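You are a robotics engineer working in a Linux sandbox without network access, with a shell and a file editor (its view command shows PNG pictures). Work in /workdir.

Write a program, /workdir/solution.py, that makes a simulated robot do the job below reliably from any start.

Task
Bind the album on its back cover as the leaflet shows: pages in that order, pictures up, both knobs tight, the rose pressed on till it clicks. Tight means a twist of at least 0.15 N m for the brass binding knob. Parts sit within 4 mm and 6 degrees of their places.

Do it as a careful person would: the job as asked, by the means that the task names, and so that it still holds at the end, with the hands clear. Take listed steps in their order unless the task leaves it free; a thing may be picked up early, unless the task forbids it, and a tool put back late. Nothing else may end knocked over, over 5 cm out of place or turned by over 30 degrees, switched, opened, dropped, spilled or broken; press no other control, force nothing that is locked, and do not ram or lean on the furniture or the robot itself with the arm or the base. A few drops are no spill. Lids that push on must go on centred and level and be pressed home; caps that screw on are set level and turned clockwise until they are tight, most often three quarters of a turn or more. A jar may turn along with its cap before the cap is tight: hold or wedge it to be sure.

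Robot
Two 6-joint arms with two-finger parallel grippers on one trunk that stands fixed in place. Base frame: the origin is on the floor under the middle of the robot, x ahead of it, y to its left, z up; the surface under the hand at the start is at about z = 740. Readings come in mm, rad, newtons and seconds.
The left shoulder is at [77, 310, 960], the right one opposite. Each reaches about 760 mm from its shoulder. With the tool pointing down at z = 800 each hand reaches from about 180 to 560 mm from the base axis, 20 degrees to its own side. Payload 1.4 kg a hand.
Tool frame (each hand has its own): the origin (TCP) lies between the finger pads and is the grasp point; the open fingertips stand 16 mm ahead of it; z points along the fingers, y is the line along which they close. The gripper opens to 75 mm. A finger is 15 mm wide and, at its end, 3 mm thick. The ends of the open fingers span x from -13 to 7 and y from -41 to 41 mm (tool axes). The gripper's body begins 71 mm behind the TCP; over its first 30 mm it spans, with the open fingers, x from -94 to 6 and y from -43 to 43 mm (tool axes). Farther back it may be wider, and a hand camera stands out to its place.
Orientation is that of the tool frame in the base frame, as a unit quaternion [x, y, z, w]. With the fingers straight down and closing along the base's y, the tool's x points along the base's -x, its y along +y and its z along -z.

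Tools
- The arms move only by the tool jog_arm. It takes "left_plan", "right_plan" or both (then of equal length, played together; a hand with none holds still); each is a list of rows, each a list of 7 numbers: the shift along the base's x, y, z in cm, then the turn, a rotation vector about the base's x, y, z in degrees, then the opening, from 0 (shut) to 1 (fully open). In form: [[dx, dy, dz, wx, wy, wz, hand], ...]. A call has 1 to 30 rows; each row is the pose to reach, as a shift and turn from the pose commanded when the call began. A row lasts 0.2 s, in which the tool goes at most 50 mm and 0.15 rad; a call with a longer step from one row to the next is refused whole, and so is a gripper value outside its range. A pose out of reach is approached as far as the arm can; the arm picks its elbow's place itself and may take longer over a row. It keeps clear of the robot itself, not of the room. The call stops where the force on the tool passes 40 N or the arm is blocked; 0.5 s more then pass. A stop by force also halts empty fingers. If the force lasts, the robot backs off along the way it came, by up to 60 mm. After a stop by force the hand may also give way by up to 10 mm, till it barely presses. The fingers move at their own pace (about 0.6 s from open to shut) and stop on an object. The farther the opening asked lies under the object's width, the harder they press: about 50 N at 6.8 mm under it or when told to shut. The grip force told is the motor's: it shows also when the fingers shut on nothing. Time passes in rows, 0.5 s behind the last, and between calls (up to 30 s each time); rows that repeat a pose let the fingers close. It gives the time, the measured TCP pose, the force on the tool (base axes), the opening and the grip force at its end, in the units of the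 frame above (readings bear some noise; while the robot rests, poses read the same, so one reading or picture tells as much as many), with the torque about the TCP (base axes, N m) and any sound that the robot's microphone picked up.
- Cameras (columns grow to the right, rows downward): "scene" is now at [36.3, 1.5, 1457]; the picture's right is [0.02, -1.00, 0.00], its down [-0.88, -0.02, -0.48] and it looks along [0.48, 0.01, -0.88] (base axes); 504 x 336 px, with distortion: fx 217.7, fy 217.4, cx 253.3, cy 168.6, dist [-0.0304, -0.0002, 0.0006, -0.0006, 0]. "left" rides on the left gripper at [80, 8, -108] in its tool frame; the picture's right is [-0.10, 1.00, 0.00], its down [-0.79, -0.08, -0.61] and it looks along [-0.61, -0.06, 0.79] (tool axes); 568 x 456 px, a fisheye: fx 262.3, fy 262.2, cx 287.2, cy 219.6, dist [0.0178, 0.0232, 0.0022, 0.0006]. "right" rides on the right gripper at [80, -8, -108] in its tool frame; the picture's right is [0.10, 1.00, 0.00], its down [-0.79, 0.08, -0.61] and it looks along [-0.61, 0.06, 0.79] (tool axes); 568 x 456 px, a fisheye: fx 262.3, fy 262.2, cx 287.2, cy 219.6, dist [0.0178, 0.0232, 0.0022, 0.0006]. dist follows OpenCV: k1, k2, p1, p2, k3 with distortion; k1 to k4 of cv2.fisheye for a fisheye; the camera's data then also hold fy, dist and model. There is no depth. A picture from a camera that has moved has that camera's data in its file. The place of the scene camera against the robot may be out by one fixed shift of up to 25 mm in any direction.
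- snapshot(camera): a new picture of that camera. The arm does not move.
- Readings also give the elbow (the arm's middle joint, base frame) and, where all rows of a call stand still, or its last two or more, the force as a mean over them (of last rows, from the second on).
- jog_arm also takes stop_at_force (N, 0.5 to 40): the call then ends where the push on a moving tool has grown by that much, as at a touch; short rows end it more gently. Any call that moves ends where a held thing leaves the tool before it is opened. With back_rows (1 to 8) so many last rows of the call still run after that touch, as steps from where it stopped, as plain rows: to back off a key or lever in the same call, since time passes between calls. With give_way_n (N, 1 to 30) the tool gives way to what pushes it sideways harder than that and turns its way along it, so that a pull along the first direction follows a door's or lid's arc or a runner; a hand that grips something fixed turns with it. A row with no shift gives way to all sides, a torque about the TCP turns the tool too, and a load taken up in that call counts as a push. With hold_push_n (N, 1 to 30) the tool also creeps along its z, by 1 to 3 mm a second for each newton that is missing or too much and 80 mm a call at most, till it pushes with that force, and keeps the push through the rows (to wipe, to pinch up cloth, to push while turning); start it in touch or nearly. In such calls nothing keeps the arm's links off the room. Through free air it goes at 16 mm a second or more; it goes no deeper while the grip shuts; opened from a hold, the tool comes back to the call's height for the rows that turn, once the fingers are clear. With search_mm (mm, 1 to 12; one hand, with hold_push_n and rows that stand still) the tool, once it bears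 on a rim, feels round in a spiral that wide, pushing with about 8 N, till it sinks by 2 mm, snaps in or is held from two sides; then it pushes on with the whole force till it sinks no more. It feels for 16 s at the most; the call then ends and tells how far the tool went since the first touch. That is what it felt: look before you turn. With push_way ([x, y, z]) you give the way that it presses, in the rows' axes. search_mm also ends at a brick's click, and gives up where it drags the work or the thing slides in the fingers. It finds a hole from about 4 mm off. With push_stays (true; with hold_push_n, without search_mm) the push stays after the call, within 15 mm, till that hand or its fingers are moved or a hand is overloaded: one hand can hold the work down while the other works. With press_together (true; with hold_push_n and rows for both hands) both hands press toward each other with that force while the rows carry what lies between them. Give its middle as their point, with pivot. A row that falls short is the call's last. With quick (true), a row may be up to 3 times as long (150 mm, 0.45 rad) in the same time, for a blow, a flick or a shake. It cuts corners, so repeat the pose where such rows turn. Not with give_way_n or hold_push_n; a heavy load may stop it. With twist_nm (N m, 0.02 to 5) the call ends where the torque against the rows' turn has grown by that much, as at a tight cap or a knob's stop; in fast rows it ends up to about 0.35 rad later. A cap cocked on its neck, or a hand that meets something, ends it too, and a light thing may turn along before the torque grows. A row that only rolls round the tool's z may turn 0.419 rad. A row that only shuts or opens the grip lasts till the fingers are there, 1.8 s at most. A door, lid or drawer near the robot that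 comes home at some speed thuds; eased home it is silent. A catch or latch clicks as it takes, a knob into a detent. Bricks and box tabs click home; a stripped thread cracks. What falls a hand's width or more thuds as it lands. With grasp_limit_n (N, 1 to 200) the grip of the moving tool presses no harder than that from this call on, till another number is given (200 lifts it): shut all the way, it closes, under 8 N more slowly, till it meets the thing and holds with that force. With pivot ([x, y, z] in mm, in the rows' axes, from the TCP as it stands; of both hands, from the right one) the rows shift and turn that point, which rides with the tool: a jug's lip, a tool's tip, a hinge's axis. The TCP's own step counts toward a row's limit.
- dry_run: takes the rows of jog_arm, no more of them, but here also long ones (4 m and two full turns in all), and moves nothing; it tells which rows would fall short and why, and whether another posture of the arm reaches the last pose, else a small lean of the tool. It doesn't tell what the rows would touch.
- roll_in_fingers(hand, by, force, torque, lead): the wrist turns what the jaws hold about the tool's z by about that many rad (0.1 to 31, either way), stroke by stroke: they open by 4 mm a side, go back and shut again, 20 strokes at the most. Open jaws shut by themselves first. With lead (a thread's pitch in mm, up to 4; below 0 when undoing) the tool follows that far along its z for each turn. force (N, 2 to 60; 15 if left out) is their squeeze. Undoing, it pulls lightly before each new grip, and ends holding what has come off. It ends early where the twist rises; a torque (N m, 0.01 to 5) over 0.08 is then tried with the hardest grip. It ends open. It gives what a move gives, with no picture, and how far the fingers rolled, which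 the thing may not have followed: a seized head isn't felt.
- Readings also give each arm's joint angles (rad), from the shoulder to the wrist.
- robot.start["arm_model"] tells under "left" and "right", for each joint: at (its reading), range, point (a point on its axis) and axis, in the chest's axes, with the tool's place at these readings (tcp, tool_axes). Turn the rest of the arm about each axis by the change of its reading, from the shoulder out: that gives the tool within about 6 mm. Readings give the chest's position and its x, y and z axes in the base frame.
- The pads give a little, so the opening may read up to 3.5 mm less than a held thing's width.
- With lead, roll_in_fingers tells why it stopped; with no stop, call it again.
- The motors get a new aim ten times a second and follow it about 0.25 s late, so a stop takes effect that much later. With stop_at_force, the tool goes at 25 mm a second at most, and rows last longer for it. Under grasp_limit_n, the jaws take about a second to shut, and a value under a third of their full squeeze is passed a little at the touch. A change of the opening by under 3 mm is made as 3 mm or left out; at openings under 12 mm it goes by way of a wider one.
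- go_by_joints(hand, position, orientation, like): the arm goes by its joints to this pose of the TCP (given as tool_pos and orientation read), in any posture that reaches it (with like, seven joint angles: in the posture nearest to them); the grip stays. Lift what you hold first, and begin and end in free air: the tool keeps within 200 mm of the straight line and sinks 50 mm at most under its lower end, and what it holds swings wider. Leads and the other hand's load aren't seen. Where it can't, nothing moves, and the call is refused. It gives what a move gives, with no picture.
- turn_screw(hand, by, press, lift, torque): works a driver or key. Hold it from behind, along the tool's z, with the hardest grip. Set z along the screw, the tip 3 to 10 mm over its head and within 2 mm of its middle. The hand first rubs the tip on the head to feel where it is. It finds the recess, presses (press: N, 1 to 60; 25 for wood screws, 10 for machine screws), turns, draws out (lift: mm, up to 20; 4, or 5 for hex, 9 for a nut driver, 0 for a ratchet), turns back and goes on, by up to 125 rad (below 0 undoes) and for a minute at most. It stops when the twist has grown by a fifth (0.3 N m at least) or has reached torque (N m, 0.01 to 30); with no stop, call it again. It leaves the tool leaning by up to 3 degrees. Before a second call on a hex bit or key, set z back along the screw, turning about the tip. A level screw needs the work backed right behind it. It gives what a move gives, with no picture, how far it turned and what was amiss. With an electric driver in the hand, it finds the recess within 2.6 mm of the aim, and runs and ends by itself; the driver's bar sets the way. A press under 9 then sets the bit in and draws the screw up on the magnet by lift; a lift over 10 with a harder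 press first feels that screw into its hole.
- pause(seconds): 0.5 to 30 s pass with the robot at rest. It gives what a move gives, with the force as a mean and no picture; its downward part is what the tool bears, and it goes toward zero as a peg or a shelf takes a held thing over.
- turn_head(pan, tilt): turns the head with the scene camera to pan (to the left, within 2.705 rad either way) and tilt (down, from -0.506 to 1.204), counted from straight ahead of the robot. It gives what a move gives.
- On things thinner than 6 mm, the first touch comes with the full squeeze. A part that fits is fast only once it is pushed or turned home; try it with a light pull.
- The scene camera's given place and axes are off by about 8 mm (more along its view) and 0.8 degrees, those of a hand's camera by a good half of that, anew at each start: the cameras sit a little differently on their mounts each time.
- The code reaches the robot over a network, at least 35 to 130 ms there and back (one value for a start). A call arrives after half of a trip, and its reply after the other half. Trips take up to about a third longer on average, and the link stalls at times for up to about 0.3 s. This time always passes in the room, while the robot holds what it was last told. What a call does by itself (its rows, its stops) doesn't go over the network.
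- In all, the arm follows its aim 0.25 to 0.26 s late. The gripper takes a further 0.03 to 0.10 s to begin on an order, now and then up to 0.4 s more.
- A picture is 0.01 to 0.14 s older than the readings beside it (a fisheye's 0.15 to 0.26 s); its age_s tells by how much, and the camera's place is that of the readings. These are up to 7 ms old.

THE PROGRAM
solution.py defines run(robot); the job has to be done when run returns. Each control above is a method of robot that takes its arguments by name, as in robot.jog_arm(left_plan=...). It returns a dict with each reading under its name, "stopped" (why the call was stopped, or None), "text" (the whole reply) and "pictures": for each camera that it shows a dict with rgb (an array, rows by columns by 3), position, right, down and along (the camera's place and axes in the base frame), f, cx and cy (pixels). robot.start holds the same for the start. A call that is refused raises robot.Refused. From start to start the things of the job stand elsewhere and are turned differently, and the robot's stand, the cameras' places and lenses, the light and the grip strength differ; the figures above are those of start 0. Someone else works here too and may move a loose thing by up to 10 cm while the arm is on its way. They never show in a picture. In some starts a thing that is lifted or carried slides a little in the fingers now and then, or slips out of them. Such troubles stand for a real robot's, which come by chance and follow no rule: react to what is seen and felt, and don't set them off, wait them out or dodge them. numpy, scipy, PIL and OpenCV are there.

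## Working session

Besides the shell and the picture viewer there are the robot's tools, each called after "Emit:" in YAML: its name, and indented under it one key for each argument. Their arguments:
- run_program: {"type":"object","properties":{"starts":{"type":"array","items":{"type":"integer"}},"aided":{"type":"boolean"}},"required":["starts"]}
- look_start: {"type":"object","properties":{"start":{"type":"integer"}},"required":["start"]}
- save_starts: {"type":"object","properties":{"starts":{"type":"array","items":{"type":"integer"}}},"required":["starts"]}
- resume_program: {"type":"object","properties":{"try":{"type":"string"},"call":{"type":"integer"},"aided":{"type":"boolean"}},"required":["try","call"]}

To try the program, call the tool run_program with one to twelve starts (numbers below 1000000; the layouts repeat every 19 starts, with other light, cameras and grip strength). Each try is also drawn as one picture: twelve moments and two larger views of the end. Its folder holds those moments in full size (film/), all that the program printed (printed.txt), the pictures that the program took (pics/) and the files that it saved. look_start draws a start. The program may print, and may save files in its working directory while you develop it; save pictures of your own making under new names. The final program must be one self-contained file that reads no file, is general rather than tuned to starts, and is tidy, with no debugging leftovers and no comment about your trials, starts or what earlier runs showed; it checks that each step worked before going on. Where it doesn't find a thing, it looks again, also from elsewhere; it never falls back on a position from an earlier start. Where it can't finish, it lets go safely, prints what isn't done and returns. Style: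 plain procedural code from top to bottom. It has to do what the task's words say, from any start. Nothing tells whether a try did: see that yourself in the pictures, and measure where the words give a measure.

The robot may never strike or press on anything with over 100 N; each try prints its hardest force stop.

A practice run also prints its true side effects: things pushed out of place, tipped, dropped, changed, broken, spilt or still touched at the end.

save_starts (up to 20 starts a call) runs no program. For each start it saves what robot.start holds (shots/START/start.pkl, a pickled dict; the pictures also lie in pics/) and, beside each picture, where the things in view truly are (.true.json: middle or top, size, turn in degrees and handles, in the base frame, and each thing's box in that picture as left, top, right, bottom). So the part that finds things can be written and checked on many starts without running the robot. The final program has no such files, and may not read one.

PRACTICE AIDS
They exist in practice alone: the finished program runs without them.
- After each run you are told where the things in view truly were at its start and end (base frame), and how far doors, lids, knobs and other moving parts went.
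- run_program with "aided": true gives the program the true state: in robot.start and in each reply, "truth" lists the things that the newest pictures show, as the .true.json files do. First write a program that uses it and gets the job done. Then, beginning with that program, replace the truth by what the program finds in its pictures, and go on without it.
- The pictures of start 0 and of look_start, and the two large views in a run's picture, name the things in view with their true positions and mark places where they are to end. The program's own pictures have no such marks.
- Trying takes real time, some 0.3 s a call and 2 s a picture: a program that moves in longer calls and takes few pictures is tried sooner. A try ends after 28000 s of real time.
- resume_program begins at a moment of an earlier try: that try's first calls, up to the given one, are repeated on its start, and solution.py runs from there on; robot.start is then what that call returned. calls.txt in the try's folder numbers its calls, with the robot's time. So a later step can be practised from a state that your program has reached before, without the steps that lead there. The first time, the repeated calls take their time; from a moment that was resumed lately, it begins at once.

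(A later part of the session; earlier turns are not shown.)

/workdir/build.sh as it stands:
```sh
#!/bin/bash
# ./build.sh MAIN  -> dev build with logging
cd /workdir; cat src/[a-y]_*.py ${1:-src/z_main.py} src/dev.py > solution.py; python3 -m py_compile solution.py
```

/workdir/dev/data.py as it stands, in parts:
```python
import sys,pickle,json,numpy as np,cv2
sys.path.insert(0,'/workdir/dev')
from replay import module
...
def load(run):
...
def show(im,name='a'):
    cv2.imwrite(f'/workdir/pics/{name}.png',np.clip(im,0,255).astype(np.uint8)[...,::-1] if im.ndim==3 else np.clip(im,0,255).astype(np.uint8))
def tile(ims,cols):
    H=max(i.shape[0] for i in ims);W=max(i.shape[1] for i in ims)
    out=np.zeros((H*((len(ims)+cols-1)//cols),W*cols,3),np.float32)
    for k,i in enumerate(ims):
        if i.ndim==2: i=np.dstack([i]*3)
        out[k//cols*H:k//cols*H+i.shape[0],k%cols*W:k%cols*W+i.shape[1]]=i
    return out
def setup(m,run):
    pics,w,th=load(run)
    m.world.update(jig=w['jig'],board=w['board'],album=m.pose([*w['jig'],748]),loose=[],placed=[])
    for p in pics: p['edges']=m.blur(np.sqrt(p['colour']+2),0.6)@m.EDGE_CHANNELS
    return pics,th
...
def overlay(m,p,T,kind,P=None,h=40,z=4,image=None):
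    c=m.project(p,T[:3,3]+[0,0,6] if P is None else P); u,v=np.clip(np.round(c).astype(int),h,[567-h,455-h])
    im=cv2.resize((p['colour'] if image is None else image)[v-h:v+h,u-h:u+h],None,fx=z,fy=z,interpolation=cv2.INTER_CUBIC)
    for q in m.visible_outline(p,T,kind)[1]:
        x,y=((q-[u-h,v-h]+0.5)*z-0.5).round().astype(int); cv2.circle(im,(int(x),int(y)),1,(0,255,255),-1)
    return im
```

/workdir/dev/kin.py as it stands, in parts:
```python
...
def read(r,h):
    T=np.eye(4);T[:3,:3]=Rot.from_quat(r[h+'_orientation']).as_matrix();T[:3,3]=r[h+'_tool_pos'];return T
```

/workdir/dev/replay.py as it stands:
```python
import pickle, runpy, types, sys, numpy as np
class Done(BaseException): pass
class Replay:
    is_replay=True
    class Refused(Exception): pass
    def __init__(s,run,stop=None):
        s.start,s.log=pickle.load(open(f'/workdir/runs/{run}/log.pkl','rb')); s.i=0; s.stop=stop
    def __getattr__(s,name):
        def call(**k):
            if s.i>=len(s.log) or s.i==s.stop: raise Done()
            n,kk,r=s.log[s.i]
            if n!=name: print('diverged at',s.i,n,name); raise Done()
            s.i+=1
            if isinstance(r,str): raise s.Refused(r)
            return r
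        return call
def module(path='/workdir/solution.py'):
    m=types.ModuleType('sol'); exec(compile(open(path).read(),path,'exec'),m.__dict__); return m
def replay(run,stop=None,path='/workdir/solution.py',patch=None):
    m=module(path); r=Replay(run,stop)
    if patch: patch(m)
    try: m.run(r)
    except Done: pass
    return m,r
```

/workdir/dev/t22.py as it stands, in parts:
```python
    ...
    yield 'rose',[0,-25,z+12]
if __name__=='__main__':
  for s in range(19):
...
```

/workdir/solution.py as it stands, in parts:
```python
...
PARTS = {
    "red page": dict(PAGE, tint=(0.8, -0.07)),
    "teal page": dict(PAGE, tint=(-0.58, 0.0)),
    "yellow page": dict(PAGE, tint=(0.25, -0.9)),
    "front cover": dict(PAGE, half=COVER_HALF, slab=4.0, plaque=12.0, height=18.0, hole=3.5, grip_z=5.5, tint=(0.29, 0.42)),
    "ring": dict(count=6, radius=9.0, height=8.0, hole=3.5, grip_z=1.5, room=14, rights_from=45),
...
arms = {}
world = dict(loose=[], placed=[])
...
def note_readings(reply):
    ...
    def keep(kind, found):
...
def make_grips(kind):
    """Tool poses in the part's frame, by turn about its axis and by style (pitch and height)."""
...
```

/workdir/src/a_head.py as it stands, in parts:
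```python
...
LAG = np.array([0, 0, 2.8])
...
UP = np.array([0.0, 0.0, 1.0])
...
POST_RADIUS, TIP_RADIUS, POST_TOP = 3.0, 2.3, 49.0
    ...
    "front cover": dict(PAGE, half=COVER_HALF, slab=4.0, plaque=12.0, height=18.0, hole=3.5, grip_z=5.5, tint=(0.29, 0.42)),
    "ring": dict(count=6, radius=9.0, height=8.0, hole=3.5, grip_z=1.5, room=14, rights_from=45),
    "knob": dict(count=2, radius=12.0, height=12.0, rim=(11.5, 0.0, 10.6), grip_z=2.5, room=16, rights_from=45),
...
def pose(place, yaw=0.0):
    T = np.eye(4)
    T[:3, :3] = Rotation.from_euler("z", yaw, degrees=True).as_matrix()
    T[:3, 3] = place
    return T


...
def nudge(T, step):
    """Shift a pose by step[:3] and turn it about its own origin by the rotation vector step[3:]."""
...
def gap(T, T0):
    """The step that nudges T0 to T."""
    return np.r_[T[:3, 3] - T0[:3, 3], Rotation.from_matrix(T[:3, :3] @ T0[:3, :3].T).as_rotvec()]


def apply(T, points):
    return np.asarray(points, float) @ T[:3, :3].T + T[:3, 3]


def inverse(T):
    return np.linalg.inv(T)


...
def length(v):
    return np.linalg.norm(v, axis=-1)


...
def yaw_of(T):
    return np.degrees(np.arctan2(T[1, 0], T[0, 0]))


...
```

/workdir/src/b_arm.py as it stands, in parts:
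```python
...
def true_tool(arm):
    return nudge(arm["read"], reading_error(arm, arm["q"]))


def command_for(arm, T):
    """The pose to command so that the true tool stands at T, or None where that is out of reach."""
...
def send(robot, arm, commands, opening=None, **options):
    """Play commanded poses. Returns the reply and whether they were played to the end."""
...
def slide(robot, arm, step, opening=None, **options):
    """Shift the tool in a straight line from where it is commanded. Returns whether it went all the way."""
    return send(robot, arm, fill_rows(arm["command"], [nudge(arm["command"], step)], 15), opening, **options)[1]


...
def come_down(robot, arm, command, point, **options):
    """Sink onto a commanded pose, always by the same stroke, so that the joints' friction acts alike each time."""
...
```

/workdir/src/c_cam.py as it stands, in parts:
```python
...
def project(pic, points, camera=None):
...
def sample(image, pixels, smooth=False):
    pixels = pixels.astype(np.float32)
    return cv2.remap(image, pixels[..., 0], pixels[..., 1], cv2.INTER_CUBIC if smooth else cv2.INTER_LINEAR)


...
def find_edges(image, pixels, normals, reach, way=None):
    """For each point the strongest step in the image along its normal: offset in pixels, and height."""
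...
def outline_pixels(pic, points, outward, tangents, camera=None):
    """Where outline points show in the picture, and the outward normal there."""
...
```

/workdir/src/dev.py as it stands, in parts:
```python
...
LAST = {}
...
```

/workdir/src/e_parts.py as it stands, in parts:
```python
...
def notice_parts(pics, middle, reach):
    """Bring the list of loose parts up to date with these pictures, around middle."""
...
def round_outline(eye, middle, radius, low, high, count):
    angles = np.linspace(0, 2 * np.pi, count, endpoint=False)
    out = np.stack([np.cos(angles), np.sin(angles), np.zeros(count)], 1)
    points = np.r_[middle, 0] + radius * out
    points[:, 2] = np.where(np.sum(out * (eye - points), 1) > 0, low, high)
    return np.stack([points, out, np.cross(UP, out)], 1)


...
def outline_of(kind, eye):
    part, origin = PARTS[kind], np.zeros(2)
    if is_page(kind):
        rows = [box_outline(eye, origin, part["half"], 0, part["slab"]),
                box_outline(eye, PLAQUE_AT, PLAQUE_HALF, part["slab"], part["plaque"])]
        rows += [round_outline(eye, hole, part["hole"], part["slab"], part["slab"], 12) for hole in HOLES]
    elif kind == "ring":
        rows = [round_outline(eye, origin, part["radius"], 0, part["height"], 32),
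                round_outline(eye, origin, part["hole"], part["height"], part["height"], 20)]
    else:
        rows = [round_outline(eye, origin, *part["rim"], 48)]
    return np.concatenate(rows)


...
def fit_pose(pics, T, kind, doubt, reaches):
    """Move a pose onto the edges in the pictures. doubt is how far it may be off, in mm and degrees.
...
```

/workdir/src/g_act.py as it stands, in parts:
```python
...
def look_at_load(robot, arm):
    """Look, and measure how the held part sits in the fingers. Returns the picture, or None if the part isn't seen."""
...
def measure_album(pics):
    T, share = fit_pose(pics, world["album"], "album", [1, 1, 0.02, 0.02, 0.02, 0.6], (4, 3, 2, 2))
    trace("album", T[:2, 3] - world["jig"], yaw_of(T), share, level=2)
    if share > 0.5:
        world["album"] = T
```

View /workdir/pics/a.png

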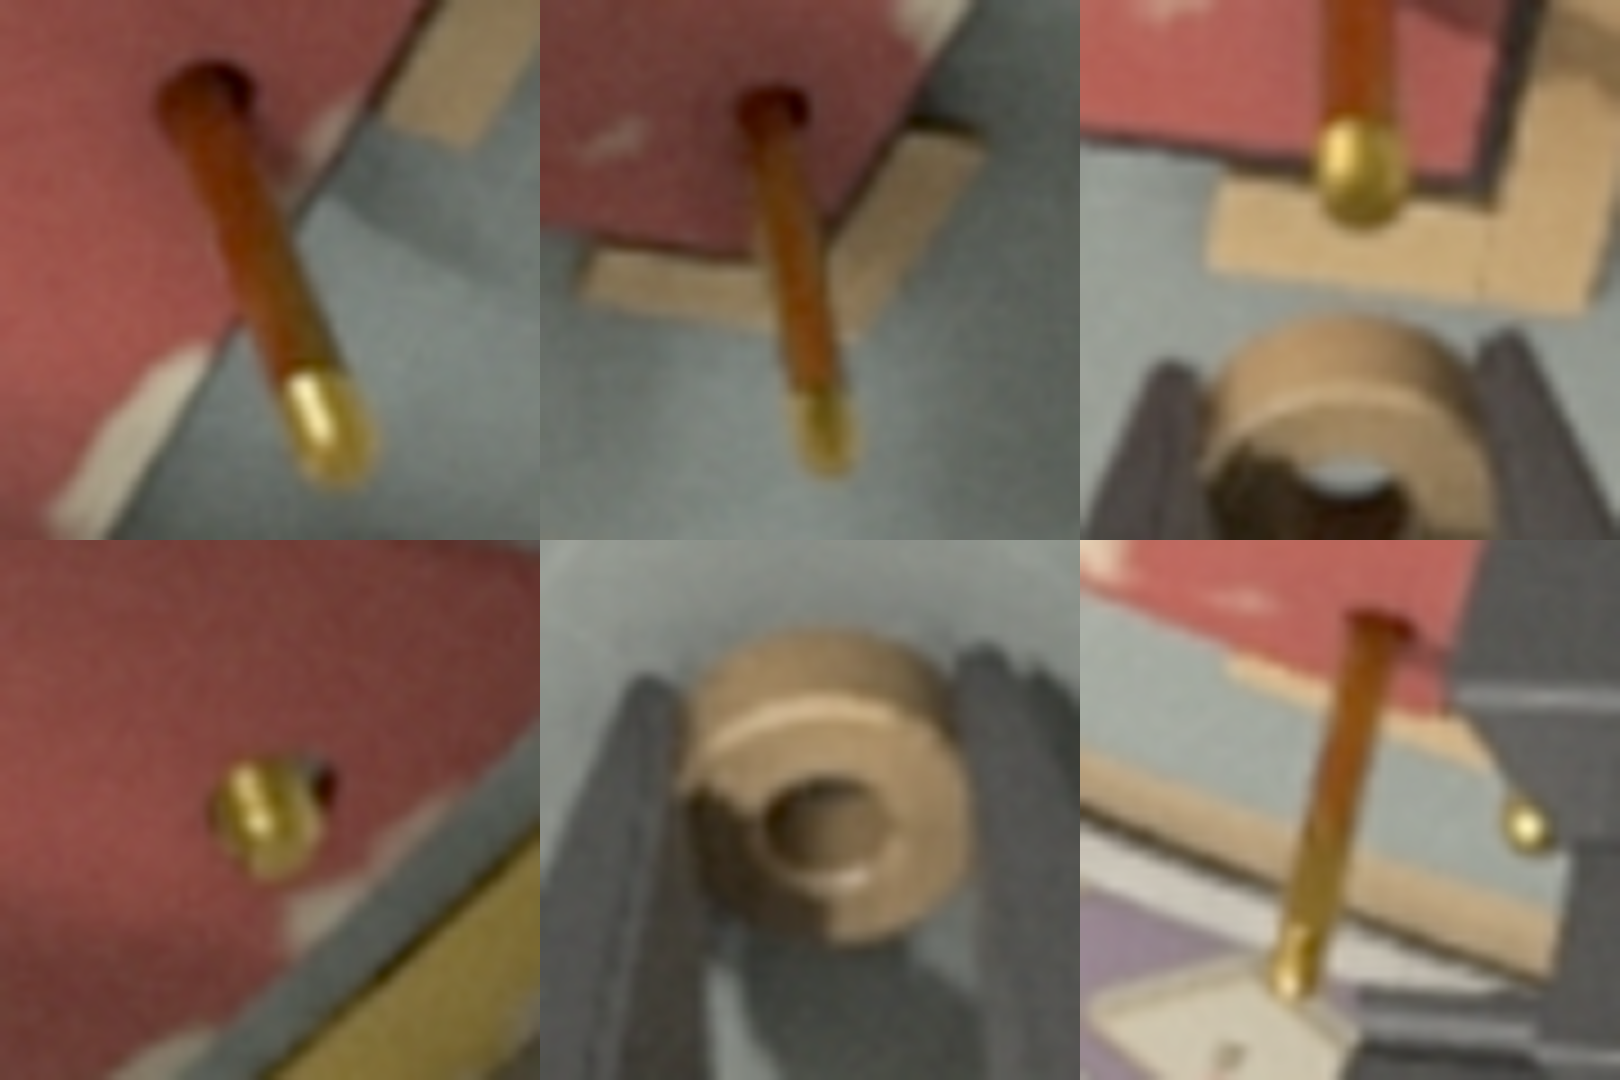

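```bash
cd /workdir && cat > dev/state.py <<'EOF'
"""python3 dev/state.py RUN CALL -> dev/state.pkl with arms/world of that run at that call"""
import sys,pickle,io,contextlib
sys.path.insert(0,'/workdir/dev')
from replay import *
def state(run,call,keep=None):
    def patch(m):
        if keep is not None:
            f=m.look
            def look(robot,arm):
                p=f(robot,arm); p['call']=len(m.LOG); p['load']=dict(arm['load']) if arm['load'] else None; p['width']=arm['width']; keep.append(p); return p
            m.look=look
    with contextlib.redirect_stdout(io.StringIO()):
        m,r=replay(run,call,f'/workdir/runs/{run}/solution.py',patch)
    return m
if __name__=='__main__':
    m=state(sys.argv[1],int(sys.argv[2]))
    pickle.dump((m.arms,m.world),open('/workdir/dev/state.pkl','wb'))
    print({h:(a['load'] or {}).get('kind') for h,a in m.arms.items()},[t['kind'] for t in m.world['placed']])
EOF
cat >> src/dev.py <<'EOF'
def resume(robot, path='/workdir/dev/state.pkl'):
    a, w = pickle.load(open(path, 'rb')); arms.update(a); world.update(w)
    for kind in PARTS: PARTS[kind]["grips"] = make_grips(kind)
    note_readings(robot.start)
D6 = np.array([1, 1, 1, 57.3, 57.3, 57.3])
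EOF
cat > dev/t23.py <<'EOF'
from data import *
from state import state
pics=[]; m=state('010_start8',71,pics)
ims=[]
for p in pics[-5:]:
    T=p['tool']@pics[-1]['load']['in_hand'] if p['call']>=67 else [t for t in [pics[-1]['load']]][0]['pose']
    if p['call']<67: T=pics[-3]['tool']@pics[-1]['load']['in_hand']
    ims.append(overlay(m,p,T,'ring',h=28,z=8))
show(tile(ims[1:],4))
EOF
cd dev && python3 t23.py && python3 state.py 010_start8 71
```

```text
{'left': 'ring', 'right': None} ['red page']
```

View /workdir/pics/a.png

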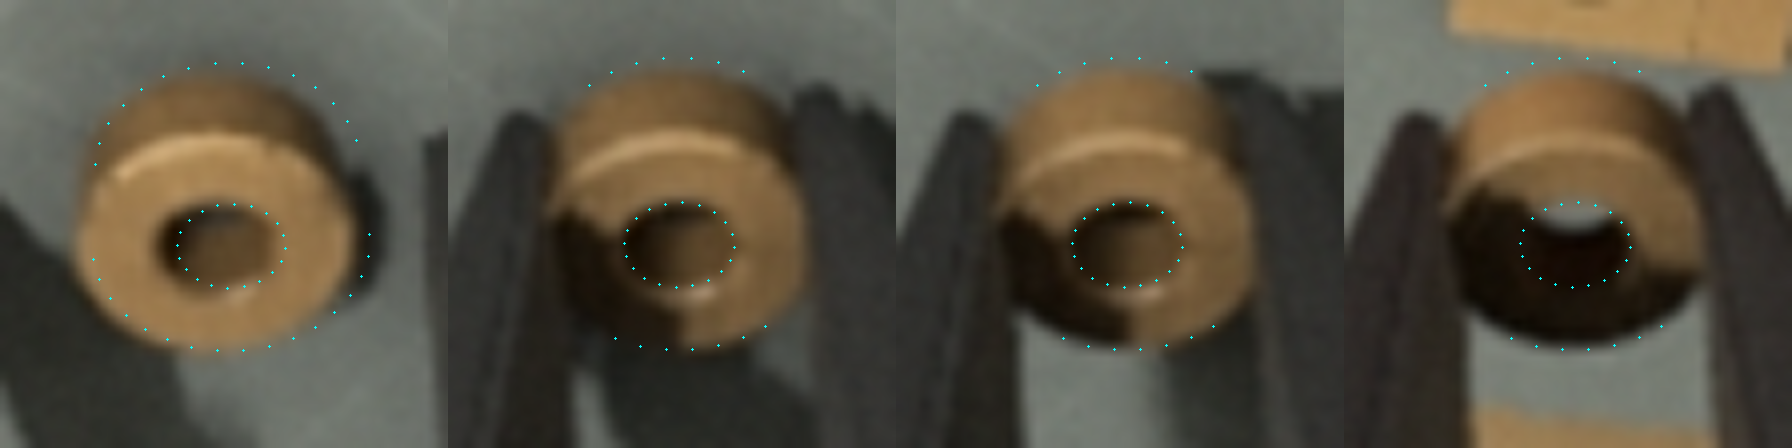

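```bash
cd /workdir/dev && cat > t24.py <<'EOF'
from data import *
from state import state
m=module()
rows=[]
def test(p,T):
    for reach in (3,2,2): T,sh=m.fit_pose([p],T,'ring',[2,2,.02,.02,.02,.02],(reach,))
    eye=m.apply(m.inverse(T),p['pose'][:3,3]); o=m.outline_of('ring',eye)
    P=m.apply(T,o[:,0]); px,n=m.outline_pixels(p,P,o[:,1],o[:,2]); off,h=m.find_edges(p['edges'],px,n,2)
    free=m.sample(p['free'].astype(np.float32),px[None])[0]>.99
    way=eye[:2]/m.length(eye[:2]); c=o[:,1,:2]@way; inner=m.length(o[:,0,:2])<6
    sc=p['f']/m.length(eye)
    r=[]
    for i in (~inner,inner):
        for k in (c>.75,(c<.75)&(c>.2),np.abs(c)<=.2,(c>-.75)&(c<-.2),c<-.75):
            s=i&k&free&(h>.4); r.append(np.median(off[s])/sc if s.any() else np.nan)
    rows.append(r); return T,sh,m.length(eye),np.degrees(np.arcsin(eye[2]/m.length(eye)))
for run in ('007_start0','007_start5','007_start12','007_start18'):
    pics,th=setup(m,run)
    m.notice_parts([p for p in pics if p['pose'][2,3]>960],m.world['board'],np.array([280,560]))
    for t in m.world['loose']:
        if t['kind']!='ring': continue
        for p in pics:
            d=m.length(p['pose'][:3,3]-t['pose'][:3,3]); u=m.project(p,t['pose'][:3,3]).astype(int)
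            if d<230 and 20<u[0]<548 and 20<u[1]<430 and p['free'][u[1],u[0]] and p['located']:
                T,sh,d,el=test(p,t['pose']); print(run,T[:2,3],'%.2f %.0f %.0f'%(sh,d,el),np.array(rows[-1]))
print(np.nanmedian(rows,0))
EOF
python3 t24.py 2>&1 | grep -v '^\[0' | tail -40
```

```text
007_start0 [290.63 -26.93] 0.98 184 73 [-0.48 -0.7  -0.23  0.   -0.12  0.28  0.17  0.16  0.18  0.09]
007_start0 [309.79 333.98] 0.94 181 70 [-0.52 -0.57 -0.07 -0.23 -0.42 -0.21 -0.25 -0.2  -0.04 -0.42]
007_start0 [309.63 334.15] 1.00 172 86 [-0.04 -0.05 -0.08 -0.06 -0.04 -0.14 -0.25 -0.19 -0.44 -0.37]
007_start0 [409.75 100.08] 0.83 183 69 [-0.44 -0.32 -0.09 -0.19 -0.1  -0.17 -0.1   0.    0.11 -0.04]
007_start0 [517.65 165.94] 0.89 205 56 [-0.58 -1.23 -0.59 -0.04  0.13 -0.18  0.21  0.13 -0.2  -0.55]
007_start0 [534.39 100.15] 0.85 225 50 [-0.98 -1.14 -0.44 -0.17 -0.24 -0.19 -0.33 -0.48 -0.68 -0.66]
007_start5 [381.54 -66.42] 0.94 175 69 [-0.72 -0.37 -0.16  0.03 -0.07 -0.    0.21  0.23 -0.08 -0.15]
007_start5 [381.53 -66.71] 0.81 229 46 [-1.23 -0.69 -0.28 -0.   -0.11 -0.16 -0.2  -0.22 -0.3  -0.33]
007_start5 [ 382.9  -282.76] 0.75 213 52 [-1.12 -1.    0.16 -0.15 -0.11 -0.24 -0.21 -0.24 -0.24 -0.26]
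007_start5 [ 382.74 -282.35] 0.90 178 70 [-0.42 -0.45  0.   -0.06 -0.03 -0.07 -0.   -0.16 -0.12 -0.06]
007_start5 [480.47 199.51] 0.92 192 68 [-0.69 -0.79 -0.07 -0.34 -0.16 -0.03 -0.08 -0.25 -0.1  -0.05]
007_start12 [284.74 189.19] 0.83 171 75 [-0.73 -0.55  0.14 -0.15  0.03 -0.04 -0.09 -0.23 -0.01  0.04]
007_start12 [ 296.58 -102.02] 0.98 178 72 [-0.7  -0.38 -0.1  -0.09 -0.03  0.05  0.28  0.25  0.26  0.04]
007_start12 [303.61 308.98] 1.00 184 64 [-0.69 -0.56 -0.09 -0.1  -0.04  0.07  0.28  0.25  0.17  0.04]
007_start12 [325.46 201.08] 0.92 175 71 [-0.59 -0.44 -0.24 -0.19 -0.09  0.03 -0.09  0.01  0.09  0.01]
007_start18 [297.25 129.38] 0.96 180 71 [-0.56 -0.27 -0.15 -0.17 -0.27 -0.22 -0.13 -0.31 -0.07 -0.15]
007_start18 [312.14 -97.08] 0.90 180 64 [-0.64 -0.58 -0.12 -0.05 -0.1   0.07  0.07  0.2   0.01 -0.05]
007_start18 [410.23 118.01] 0.96 211 54 [-0.39 -0.5  -0.36 -0.36 -0.02  0.07  0.12  0.    0.02  0.2 ]
007_start18 [448.16 128.02] 1.00 204 56 [-0.52 -0.61 -0.06 -0.12 -0.33 -0.14  0.03  0.03  0.01  0.  ]
[-0.59 -0.56 -0.1  -0.12 -0.1  -0.07 -0.08  0.   -0.04 -0.05]
```

```bash
cd /workdir && python3 - <<'EOF'
p='src/e_parts.py'; s=open(p).read()
s=s.replace('''        rows = [round_outline(eye, origin, part["radius"], 0, part["height"], 32),
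                round_outline(eye, origin, part["hole"], part["height"], part["height"], 20)]''','''        rows = [round_outline(eye, origin, *part["rim"], 40), round_outline(eye, origin, *part["bore"], 20)]''')
open(p,'w').write(s)
p='src/a_head.py'; s=open(p).read()
s=s.replace('''height=8.0, hole=3.5, grip_z=1.5''','''height=8.0, rim=(8.9, 0.8, 7.2), bore=(3.5, 7.2, 7.2), grip_z=1.5''')
open(p,'w').write(s)
EOF
./build.sh; cd dev; python3 t24.py 2>&1 | grep -v '^\[0' | tail -20; python3 -c "
import json
for t in json.load(open('/workdir/shots/8/pics/000_scene.true.json'))['things']: print(t)" | cut -c1-260
```

```text
007_start0 [290.8  -26.72] 1.00 185 73 [ 0.01 -0.1  -0.05  0.12  0.01  0.32  0.19  0.19  0.19  0.09]
007_start0 [309.97 333.91] 1.00 181 70 [-0.08 -0.2  -0.02 -0.15 -0.07 -0.25 -0.21 -0.17  0.1  -0.3 ]
007_start0 [309.67 334.18] 1.00 172 86 [ 0.12  0.06  0.02  0.06  0.12 -0.23 -0.23 -0.27 -0.41 -0.43]
007_start0 [409.71  99.78] 0.80 183 69 [-0.93 -0.49 -0.04 -0.01 -0.02 -0.09 -0.1   0.02  0.13  0.  ]
007_start0 [518.13 166.04] 0.98 206 56 [ 0.13 -0.69 -0.04  0.06  0.25 -0.24  0.09  0.01 -0.21 -0.44]
007_start0 [534.83  99.77] 0.98 225 50 [ 0.06 -0.38 -0.07  0.09 -0.02 -0.26 -0.44 -0.48 -0.48 -0.5 ]
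007_start5 [381.82 -66.19] 1.00 176 69 [-0.06 -0.1   0.03  0.    0.01  0.06  0.19  0.27 -0.1  -0.17]
007_start5 [382.16 -66.26] 1.00 230 46 [ 0.04  0.01 -0.24 -0.03  0.11 -0.17 -0.19 -0.2  -0.29 -0.33]
007_start5 [ 382.55 -282.14] 0.97 213 52 [-0.03 -0.06 -0.05 -0.04 -0.07 -0.12 -0.19 -0.2  -0.26 -0.29]
007_start5 [ 382.4  -282.41] 0.95 178 70 [-0.13 -0.01  0.09  0.16  0.01 -0.01 -0.01 -0.12 -0.12 -0.1 ]
007_start5 [480.8  199.41] 0.95 192 68 [-0.03 -0.44  0.14 -0.1   0.01 -0.02 -0.12 -0.23 -0.03 -0.02]
007_start12 [284.8  188.87] 0.83 171 75 [-1.19 -0.57  0.15 -0.06  0.07  0.11 -0.04 -0.24 -0.07 -0.02]
007_start12 [ 296.78 -101.73] 1.00 178 72 [-0.11 -0.01  0.05 -0.09  0.04  0.11  0.37  0.27  0.27  0.  ]
007_start12 [303.73 309.38] 1.00 184 64 [ 0.17 -0.08  0.04  0.03  0.1   0.05  0.28  0.26  0.17  0.05]
007_start12 [325.74 200.94] 0.93 175 71 [-0.06 -0.47  0.03 -0.   -0.    0.04 -0.06 -0.03  0.09 -0.01]
007_start18 [297.35 129.14] 0.98 180 71 [-0.02 -0.07 -0.02 -0.12 -0.1  -0.2  -0.26 -0.36 -0.01 -0.08]
007_start18 [312.35 -96.76] 0.95 180 64 [ 0.09 -0.13 -0.01  0.12  0.03  0.11 -0.02  0.24  0.07 -0.01]
007_start18 [410.09 117.41] 0.98 211 53 [ 0.82 -0.09 -0.05 -0.18  0.09  0.07  0.1   0.02  0.05  0.23]
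007_start18 [448.22 127.54] 1.00 204 56 [ 0.56 -0.    0.02  0.03 -0.1  -0.2   0.    0.07  0.03  0.08]
[-0.02 -0.1  -0.01 -0.    0.01 -0.02 -0.04 -0.03 -0.01 -0.02]
{'name': 'red album page', 'centre': [445.0, -70.0, 753.0], 'size': [152.0, 108.0, 11.0], 'yaw': -90.0, 'tilt': 0, 'foot_top_z': [748.0, 759.0], 'box': [284, 134, 333, 175]}
{'name': 'wooden spacer ring', 'centre': [338.0, 485.0, 752.0], 'size': [18.0, 18.0, 8.0], 'yaw': -31.0, 'tilt': 0, 'foot_top_z': [748.0, 756.0], 'box': [126, 138, 133, 145]}
{'name': 'wooden spacer ring', 'centre': [281.0, 48.0, 752.0], 'size': [18.0, 18.0, 8.0], 'yaw': -47.0, 'tilt': 0, 'foot_top_z': [748.0, 756.0], 'box': [258, 189, 264, 196]}
{'name': 'teal album page', 'centre': [295.0, 370.0, 753.0], 'size': [152.0, 108.0, 11.0], 'yaw': -90.0, 'tilt': 0, 'foot_top_z': [748.0, 759.0], 'box': [126, 141, 188, 185]}
{'name': 'wooden spacer ring', 'centre': [263.0, 209.0, 752.0], 'size': [18.0, 18.0, 8.0], 'yaw': -108.0, 'tilt': 0, 'foot_top_z': [748.0, 756.0], 'box': [201, 181, 208, 188]}
{'name': 'wooden spacer ring', 'centre': [299.0, 144.0, 752.0], 'size': [18.0, 18.0, 8.0], 'yaw': 127.0, 'tilt': 0, 'foot_top_z': [748.0, 756.0], 'box': [227, 175, 234, 182]}
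{'name': 'yellow album page', 'centre': [445.0, 370.0, 753.0], 'size': [152.0, 108.0, 11.0], 'yaw': -90.0, 'tilt': 0, 'foot_top_z': [748.0, 759.0], 'box': [148, 105, 205, 141]}
{'name': 'wooden spacer ring', 'centre': [427.0, 263.0, 752.0], 'size': [18.0, 18.0, 8.0], 'yaw': -28.0, 'tilt': 0, 'foot_top_z': [748.0, 756.0], 'box': [203, 131, 209, 137]}
{'name': 'wooden spacer ring', 'centre': [295.0, 259.0, 752.0], 'size': [18.0, 18.0, 8.0], 'yaw': 83.0, 'tilt': 0, 'foot_top_z': [748.0, 756.0], 'box': [189, 168, 196, 174]}
{'name': 'purple front cover', 'centre': [295.0, -70.0, 757.0], 'size': [160.0, 115.0, 18.0], 'yaw': -90.0, 'tilt': 0, 'foot_top_z': [748.0, 766.0], 'box': [271, 174, 333, 226]}
{'name': 'brass binding knob', 'centre': [445.0, 547.0, 754.0], 'size': [25.0, 25.0, 12.0], 'yaw': -85.0, 'tilt': 0, 'foot_top_z': [748.0, 760.0], 'box': [123, 107, 131, 114]}
{'name': 'brass binding knob', 'centre': [499.0, 549.0, 754.0], 'size': [25.0, 25.0, 12.0], 'yaw': 10.0, 'tilt': 0, 'foot_top_z': [748.0, 760.0], 'box': [129, 95, 139, 102]}
{'name': 'white cover rose', 'centre': [399.0, -284.0, 750.0], 'size': [35.0, 35.0, 20.0], 'yaw': 80.0, 'tilt': 0, 'foot_top_z': [740.0, 759.0], 'box': [376, 177, 389, 190]}
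{'name': 'album project board', 'centre': [355.0, 150.0, 746.0], 'size': [840.0, 340.0, 12.0], 'yaw': -90.0, 'tilt': 0, 'foot_top_z': [740.0, 752.0], 'box': [100, 93, 379, 255]}
{'name': 'back cover', 'centre': [400.0, 150.0, 772.0], 'size': [160.0, 115.0, 49.0], 'yaw': -90.0, 'tilt': 0, 'foot_top_z': [748.0, 797.0], 'box': [207, 127, 268, 172]}
{'name': 'album leaflet', 'centre': [664.0, 185.0, 873.0], 'size': [420.0, 193.0, 265.0], 'yaw': -97.0, 'tilt': 0, 'foot_top_z': [740.0, 1005.0], 'box': [206, -6, 333, 124]}
```

```bash
cd /workdir && cat > dev/main_probe.py <<'EOF'
def run(robot):
    resume(robot)
    arm = arms['left']; thing = arm['load']
    global VERBOSE
    pic = look_at_load(robot, arm); thing['in_hand'] = thing['seen_in_hand']
    measure_album([pic])
    VERBOSE = 1
    goal = thing['pose'].copy(); goal[:3, :3] = pose([0,0,0], yaw_of(goal))[:3, :3]
    goal[:3, 3] = apply(world['album'], [32, 63, POST_TOP + 2.5])
    rng = np.random.default_rng(1)
    command = command_for(arm, nudge(goal @ inverse(thing['in_hand']), -LAG))
    for k in range(18):
        off = np.r_[rng.normal(0, 0.2 + 0.06 * k, 2), 0]
        come_down(robot, arm, nudge(command, off), thing['in_hand'][:3, 3])
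        pic = look(robot, arm); T = pic['tool'] @ thing['in_hand']
        m0 = T[:3, 3] - goal[:3, 3]
        command = nudge(command, (gap(nudge(goal, off), T)) / (1 + min(k, 3)))
        slide(robot, arm, -8 * UP)
        m1 = (true_tool(arm) @ thing['in_hand'])[:3, 3] - goal[:3, 3]; f1 = arm['force']
        slide(robot, arm, -12 * UP)
        pic = look(robot, arm); T = pic['tool'] @ thing['in_hand']
        m2 = T[:3, 3] - goal[:3, 3]
        T2, sh = fit_pose([pic], T, 'ring', [2, 2, .1, .5, .5, .01], (3, 2, 2))
        print(k, m0, m1, f1, m2, arm['force'], 'slip', (T2 - T)[:2, 3], '%.2f' % sh)
        slide(robot, arm, 32 * UP)
EOF
./build.sh dev/main_probe.py
```

```text
(no output)
```

Emit:
resume_program:
  try: "010_start8"
  call: 71

```text
start 8: the program ran to its end; ended at 206 s after 109 calls; force stops 0; side effects: album ring3 is still touched; picture: runs/011_start8/film.png
truly, at the start (base frame, mm): red album page middle [445.0, -70.0, 753.0], turned -90.0 degrees; wooden spacer ring middle [338.0, 485.0, 752.0], turned -31.0 degrees; wooden spacer ring middle [281.0, 48.0, 752.0], turned -47.0 degrees; teal album page middle [295.0, 370.0, 753.0], turned -90.0 degrees; wooden spacer ring middle [263.0, 209.0, 752.0], turned -108.0 degrees; wooden spacer ring middle [299.0, 144.0, 752.0], turned 127.0 degrees; yellow album page middle [445.0, 370.0, 753.0], turned -90.0 degrees; wooden spacer ring middle [427.0, 263.0, 752.0], turned -28.0 degrees; wooden spacer ring middle [295.0, 259.0, 752.0], turned 83.0 degrees; purple front cover middle [295.0, -70.0, 757.0], turned -90.0 degrees; brass binding knob middle [445.0, 547.0, 754.0], turned -85.0 degrees; brass binding knob middle [499.0, 549.0, 754.0], turned 10.0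 degrees; white cover rose middle [399.0, -284.0, 750.0], turned 80.0 degrees; album project board middle [355.0, 150.0, 746.0], turned -90.0 degrees; back cover middle [400.0, 150.0, 772.0], turned -90.0 degrees; album leaflet middle [664.0, 185.0, 873.0], turned -97.0 degrees
truly, at the end (base frame, mm): red album page middle [399.0, 151.0, 757.0], turned -90.0 degrees; wooden spacer ring middle [338.0, 485.0, 752.0], turned -31.0 degrees; wooden spacer ring middle [281.0, 48.0, 752.0], turned -47.0 degrees; teal album page middle [295.0, 370.0, 753.0], turned -90.0 degrees; wooden spacer ring middle [430.0, 215.0, 809.0], turned -145.0 degrees; wooden spacer ring middle [299.0, 144.0, 752.0], turned 127.0 degrees; yellow album page middle [445.0, 370.0, 753.0], turned -90.0 degrees; wooden spacer ring middle [427.0, 263.0, 752.0], turned -28.0 degrees; wooden spacer ring middle [295.0, 259.0, 752.0], turned 83.0 degrees; purple front cover middle [295.0, -70.0, 757.0], turned -90.0 degrees; brass binding knob middle [445.0, 547.0, 754.0], turned -85.0 degrees; brass binding knob middle [499.0, 549.0, 754.0], turned 10.0 degrees; white cover rose middle [399.0, -284.0, 750.0], turned 80.0 degrees; back cover middle [400.0, 151.0, 772.0], turned -90.0 degrees; album project board middle [355.0, 150.0, 746.0], turned -90.0 degrees; album leaflet middle [664.0, 185.0, 873.0], turned -97.0 degrees
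[1 117s] load ring [-0.38 -0.22  0.04 -0.02  0.06  0.  ] 0.77 37.72
[1 117s] album [0.16 0.82] 0.18 0.63
0 [ 1.01 -1.17 -1.04] [ 0.45 -0.74 -9.33] [ 0.5  0.3 -0.3] [ 0.82 -1.04 -9.91] [-0.5  1.   7.3] slip [-0.07  0.12] 0.89
1 [ 1.03 -0.25 -0.15] [ 0.15  0.61 -7.3 ] [-0.7 -0.8  0.6] [-0.02  0.38 -9.92] [ 0.5 -0.3  5.6] slip [-0.09  0.06] 0.92
2 [1.2  0.31 0.1 ] [-0.24  0.69 -7.2 ] [-0.3 -0.5 -0.3] [ 0.1   0.37 -9.91] [-0.1  0.6  8.1] slip [-0.12  0.03] 0.90
3 [-0.22 -0.41 -0.16] [-0.58  0.2  -8.29] [-0.6  0.8  0.8] [ -1.22   0.31 -19.62] [-0.2  0.1  0.5] slip [-0.05  0.09] 0.79
4 [-0.44  0.46 -0.03] [-0.79  0.45 -7.65] [ 0.3 -0.4  0. ] [  0.12   0.66 -10.02] [-1.   0.6  6.2] slip [-0.03 -0.03] 0.95
5 [-1.16  0.38 -0.5 ] [-1.29  0.3  -7.84] [-0.4 -0.1 -0.3] [ -0.63   0.62 -19.79] [-0.1 -1.1  0.1] slip [-0.19  0.15] 0.84
6 [ 0.02 -0.26  0.33] [-0.72  0.47 -8.14] [ 0.2 -0.4 -0.5] [ -0.65   0.2  -19.58] [-0.7 -0.9  0.1] slip [-0.26  0.18] 0.79
7 [-0.56  0.73  0.18] [-0.81  1.85 -7.37] [-1.3 -0.2  1.3] [ -0.14   0.72 -10.06] [-0.9 -0.7  6.7] slip [-0.06  0.09] 0.89
8 [-0.05 -0.19 -0.11] [-0.19  0.13 -8.05] [-0.6 -0.1  0.4] [ -0.17  -0.1  -20.94] [ 0.1 -0.2  0.4] slip [-0.27  0.24] 0.72
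9 [-0.68  0.52  0.01] [-0.83  0.82 -7.98] [ 0.2 -0.7  0. ] [ -0.5    0.75 -20.4 ] [0.2 0.3 1.1] slip [-0.28  0.19] 0.74
10 [-0.38  0.22  0.23] [-0.64  0.59 -8.75] [-0.3 -0.4  0.8] [ -0.04   0.34 -20.54] [-0.9  0.2 -0.5] slip [-0.18  0.12] 0.72
11 [ 0.82  0.11 -1.02] [ 0.56  0.41 -7.76] [-1.   0.  -0.3] [  0.45   0.51 -10.11] [-1.7 -1.1  6.8] slip [-0.09  0.05] 0.92
12 [-2.03 -1.69  0.09] [-2.34 -1.07 -3.62] [-0.9 -0.1  3.1] [-2.43 -1.64 -2.99] [-0.6 -0.8  9.6] slip [-0.07 -0.  ] 0.82
13 [0.04 0.15 0.62] [-0.5   0.75 -7.52] [ 0.8 -0.4  0.5] [ -0.7    0.35 -20.43] [-0.3 -0.9  0.9] slip [-0.05  0.06] 0.74
14 [ 0.19 -0.31  0.17] [-1.07 -0.45 -8.42] [ 1.  -0.1  0.8] [ -0.19   0.14 -20.05] [-0.2  0.5  0.3] slip [-0.27  0.18] 0.74
15 [ 2.43 -0.7   0.47] [ 2.72 -0.69 -3.45] [-0.8 -0.8  3.9] [ 2.84 -0.8  -3.13] [-1.4  0.6  9.1] slip [0.01 0.05] 0.74
16 [-0.98  2.74 -1.1 ] [-0.59  2.81 -3.24] [-0.4  0.4  4.1] [-0.81  2.8  -3.07] [-0.6  1.7 11. ] slip [-0.04 -0.01] 0.77
17 [1.84 0.13 0.71] [ 0.56  0.28 -7.31] [-1.3 -0.4  0.8] [  0.52   0.31 -10.19] [-1.2  0.   6.7] slip [-0.08  0.12] 0.84
[109 206s] cpu 6.8
```

```bash
cd /workdir
cat > dev/main_probe.py <<'EOF'
def run(robot):
    resume(robot)
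    arm = arms['left']; thing = arm['load']
    global VERBOSE
    VERBOSE = 1
    pic = look_at_load(robot, arm); thing['in_hand'] = thing['seen_in_hand']
    measure_album([pic])
    goal = thing['pose'].copy(); goal[:3, :3] = pose([0,0,0], yaw_of(goal))[:3, :3]
    goal[:3, 3] = apply(world['album'], [32, 63, POST_TOP + 2.5])
    rng = np.random.default_rng(1)
    command = command_for(arm, nudge(goal @ inverse(thing['in_hand']), -LAG))
    def where(): return (true_tool(arm) @ thing['in_hand'])[:3, 3] - goal[:3, 3]
    for k in range(24):
        a = k * 2.4
        off = np.r_[-.6, .2, 0] + np.r_[np.cos(a), np.sin(a), 0] * (1.2 if k else 0) * (2.3 if k in (18, 21, 23) else 1)
        come_down(robot, arm, nudge(command, off), thing['in_hand'][:3, 3])
        if k < 3:
            pic = look(robot, arm); T = pic['tool'] @ thing['in_hand']
            command = nudge(command, (gap(nudge(goal, off), T)) / (1 + k))
            if k == 0: continue
        m0 = where(); t0 = LAST['t']
        slide(robot, arm, -13 * UP)
        m1 = where(); f1 = arm['force']
        base = arm['command']
        if k % 3 == 0 or k == 23:
            r, ok = send(robot, arm, [base], hold_push_n=6, search_mm=3, push_way=[0, 0, -1])
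            print('search', r['text'].split('\n')[-1][:260])
            arm['command'] = arm['read']
        else:
            amp, deep = (2.0, 3) if k % 3 == 1 else (3.5, 4)
            rows = [nudge(base, np.r_[amp * np.sin(i * np.pi / 3) * np.array([np.cos(i * 0.17), np.sin(i * 0.17)]), -deep * min(1, i / 10)]) for i in range(1, 25)]
            send(robot, arm, rows + [nudge(base, -6 * UP)])
        print(k, m0, m1, f1[2], '->', where(), arm['force'], '%.1fs' % (LAST['t'] - t0))
        slide(robot, arm, UP * (12 - where()[2]))
EOF
./build.sh dev/main_probe.py
```

```text
(no output)
```

Emit:
resume_program:
  try: "010_start8"
  call: 71

```text
start 8: the program ran to its end; ended at 402 s after 97 calls; force stops 0; side effects: album ring3 is still touched; picture: runs/012_start8/film.png
truly, at the start (base frame, mm): red album page middle [445.0, -70.0, 753.0], turned -90.0 degrees; wooden spacer ring middle [338.0, 485.0, 752.0], turned -31.0 degrees; wooden spacer ring middle [281.0, 48.0, 752.0], turned -47.0 degrees; teal album page middle [295.0, 370.0, 753.0], turned -90.0 degrees; wooden spacer ring middle [263.0, 209.0, 752.0], turned -108.0 degrees; wooden spacer ring middle [299.0, 144.0, 752.0], turned 127.0 degrees; yellow album page middle [445.0, 370.0, 753.0], turned -90.0 degrees; wooden spacer ring middle [427.0, 263.0, 752.0], turned -28.0 degrees; wooden spacer ring middle [295.0, 259.0, 752.0], turned 83.0 degrees; purple front cover middle [295.0, -70.0, 757.0], turned -90.0 degrees; brass binding knob middle [445.0, 547.0, 754.0], turned -85.0 degrees; brass binding knob middle [499.0, 549.0, 754.0], turned 10.0 degrees; white cover rose middle [399.0, -284.0, 750.0], turned 80.0 degrees; album project board middle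 [355.0, 150.0, 746.0], turned -90.0 degrees; back cover middle [400.0, 150.0, 772.0], turned -90.0 degrees; album leaflet middle [664.0, 185.0, 873.0], turned -97.0 degrees
truly, at the end (base frame, mm): red album page middle [400.0, 150.0, 757.0], turned -90.0 degrees; wooden spacer ring middle [338.0, 485.0, 752.0], turned -31.0 degrees; wooden spacer ring middle [281.0, 48.0, 752.0], turned -47.0 degrees; teal album page middle [295.0, 370.0, 753.0], turned -90.0 degrees; wooden spacer ring middle [422.0, 221.0, 803.0], turned -143.0 degrees; wooden spacer ring middle [299.0, 144.0, 752.0], turned 127.0 degrees; yellow album page middle [445.0, 370.0, 753.0], turned -90.0 degrees; wooden spacer ring middle [427.0, 263.0, 752.0], turned -28.0 degrees; wooden spacer ring middle [295.0, 259.0, 752.0], turned 83.0 degrees; purple front cover middle [295.0, -70.0, 757.0], turned -90.0 degrees; brass binding knob middle [445.0, 547.0, 754.0], turned -85.0 degrees; brass binding knob middle [499.0, 549.0, 754.0], turned 10.0 degrees; white cover rose middle [399.0, -284.0, 750.0], turned 80.0 degrees; back cover middle [401.0, 149.0, 772.0], turned -90.0 degrees; album project board middle [355.0, 150.0, 746.0], turned -90.0 degrees; album leaflet middle [664.0, 185.0, 873.0], turned -97.0 degrees
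0.2  0.6  9.4] 6.4s
search head pan, tilt: [0.148, 0.998]
6 [-0.38  2.48 -0.11] [-0.48  2.68 -4.11] 8.0 -> [ 0.17  2.9  -4.34] [-0.25  0.32  6.73] 17.8s
7 [-10.22   6.01  -4.34] [-9.92  6.05 -5.81] 11.5 -> [-9.58  5.24 -6.73] [-1.4  1.1 15.2] 6.4s
8 [-9.65  7.94 -4.3 ] [-9.47  7.96 -5.71] 11.7 -> [-8.7   6.73 -6.39] [-0.9  0.9 14.8] 6.4s
[40 217s] STOPPED stopped in row 1 (left hand): it sank and bears again, or is held from two sides; the commanded pose is now the measured one
search stopped in row 1 (left hand): it sank and bears again, or is held from two sides; the commanded pose is now the measured one
9 [-13.83   8.62 -10.87] [-19.13  11.34 -24.21] 1.3 -> [-17.32  20.09 -43.64] [-1.01  1.92  4.28] 5.7s
10 [ 1.15 -1.8  -0.31] [  0.19  -1.57 -12.99] 1.0 -> [  1.    -1.79 -19.21] [ 0.4 -0.5 -0.2] 6.4s
11 [0.67 0.03 0.22] [ -0.02  -0.16 -12.19] 0.3 -> [  0.5   -0.08 -19.75] [ 0.9  0.4 -0.3] 6.4s
search head pan, tilt: [0.148, 0.998]
12 [-0.36 -1.32  0.05] [ -0.03  -0.92 -10.22] 4.3 -> [  0.25  -1.11 -11.26] [-0.32  0.39  6.57] 18.0s
13 [-7.26  5.19 -3.29] [-6.86  5.05 -4.55] 13.9 -> [-5.87  5.06 -5.43] [-1.1  0.  14.3] 6.4s
14 [-8.86  6.6  -4.45] [-8.74  6.43 -5.69] 12.1 -> [-8.01  6.34 -6.47] [-0.8  0.5 15.4] 6.4s
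[64 295s] STOPPED stopped in row 1 (left hand): it sank and bears again, or is held from two sides; the commanded pose is now the measured one
search stopped in row 1 (left hand): it sank and bears again, or is held from two sides; the commanded pose is now the measured one
15 [-9.12  4.14 -4.25] [-8.89  4.26 -5.95] 11.1 -> [-36.9    2.79 -29.65] [-0.98  0.31  6.58] 18.0s
16 [4.81 0.35 0.9 ] [ 5.21  0.45 -3.79] 7.9 -> [ 5.56  0.31 -4.64] [-1.2  0.2  8.5] 6.4s
17 [3.6  1.18 2.14] [ 3.17  1.31 -3.99] 5.5 -> [ 3.35  0.35 -4.57] [-1.2  0.9  8.6] 6.5s
search head pan, tilt: [0.148, 0.998]
18 [ 6.52 -1.19 -0.18] [ 6.07 -1.05 -3.96] 7.5 -> [ 6.32 -0.59 -4.54] [-0.42  0.26  6.81] 17.6s
19 [-6.37  7.22 -4.13] [-6.37  6.93 -5.8 ] 12.0 -> [-6.1   7.05 -6.79] [-1.8  1.2 14.4] 6.4s
20 [-7.19  5.63 -4.58] [-7.09  5.83 -5.93] 10.4 -> [-7.16  5.21 -6.73] [-1.9  0.6 15.1] 6.4s
search head pan, tilt: [0.148, 0.998]
21 [-3.95  6.44 -3.62] [-3.7   6.46 -4.93] 13.6 -> [-3.1   7.23 -4.22] [-0.33  0.2   7.15] 17.6s
22 [-13.41   8.97 -11.24] [-15.29  11.82 -25.51] 1.8 -> [-14.58  12.28 -30.43] [-0.3  2.   1.3] 6.4s
search head pan, tilt: [0.148, 0.998]
23 [-8.22  4.32 -4.32] [-8.25  4.5  -5.77] 11.9 -> [-8.05  4.87 -4.96] [-0.7   0.43  7.11] 17.6s
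[97 402s] cpu 1.26
```

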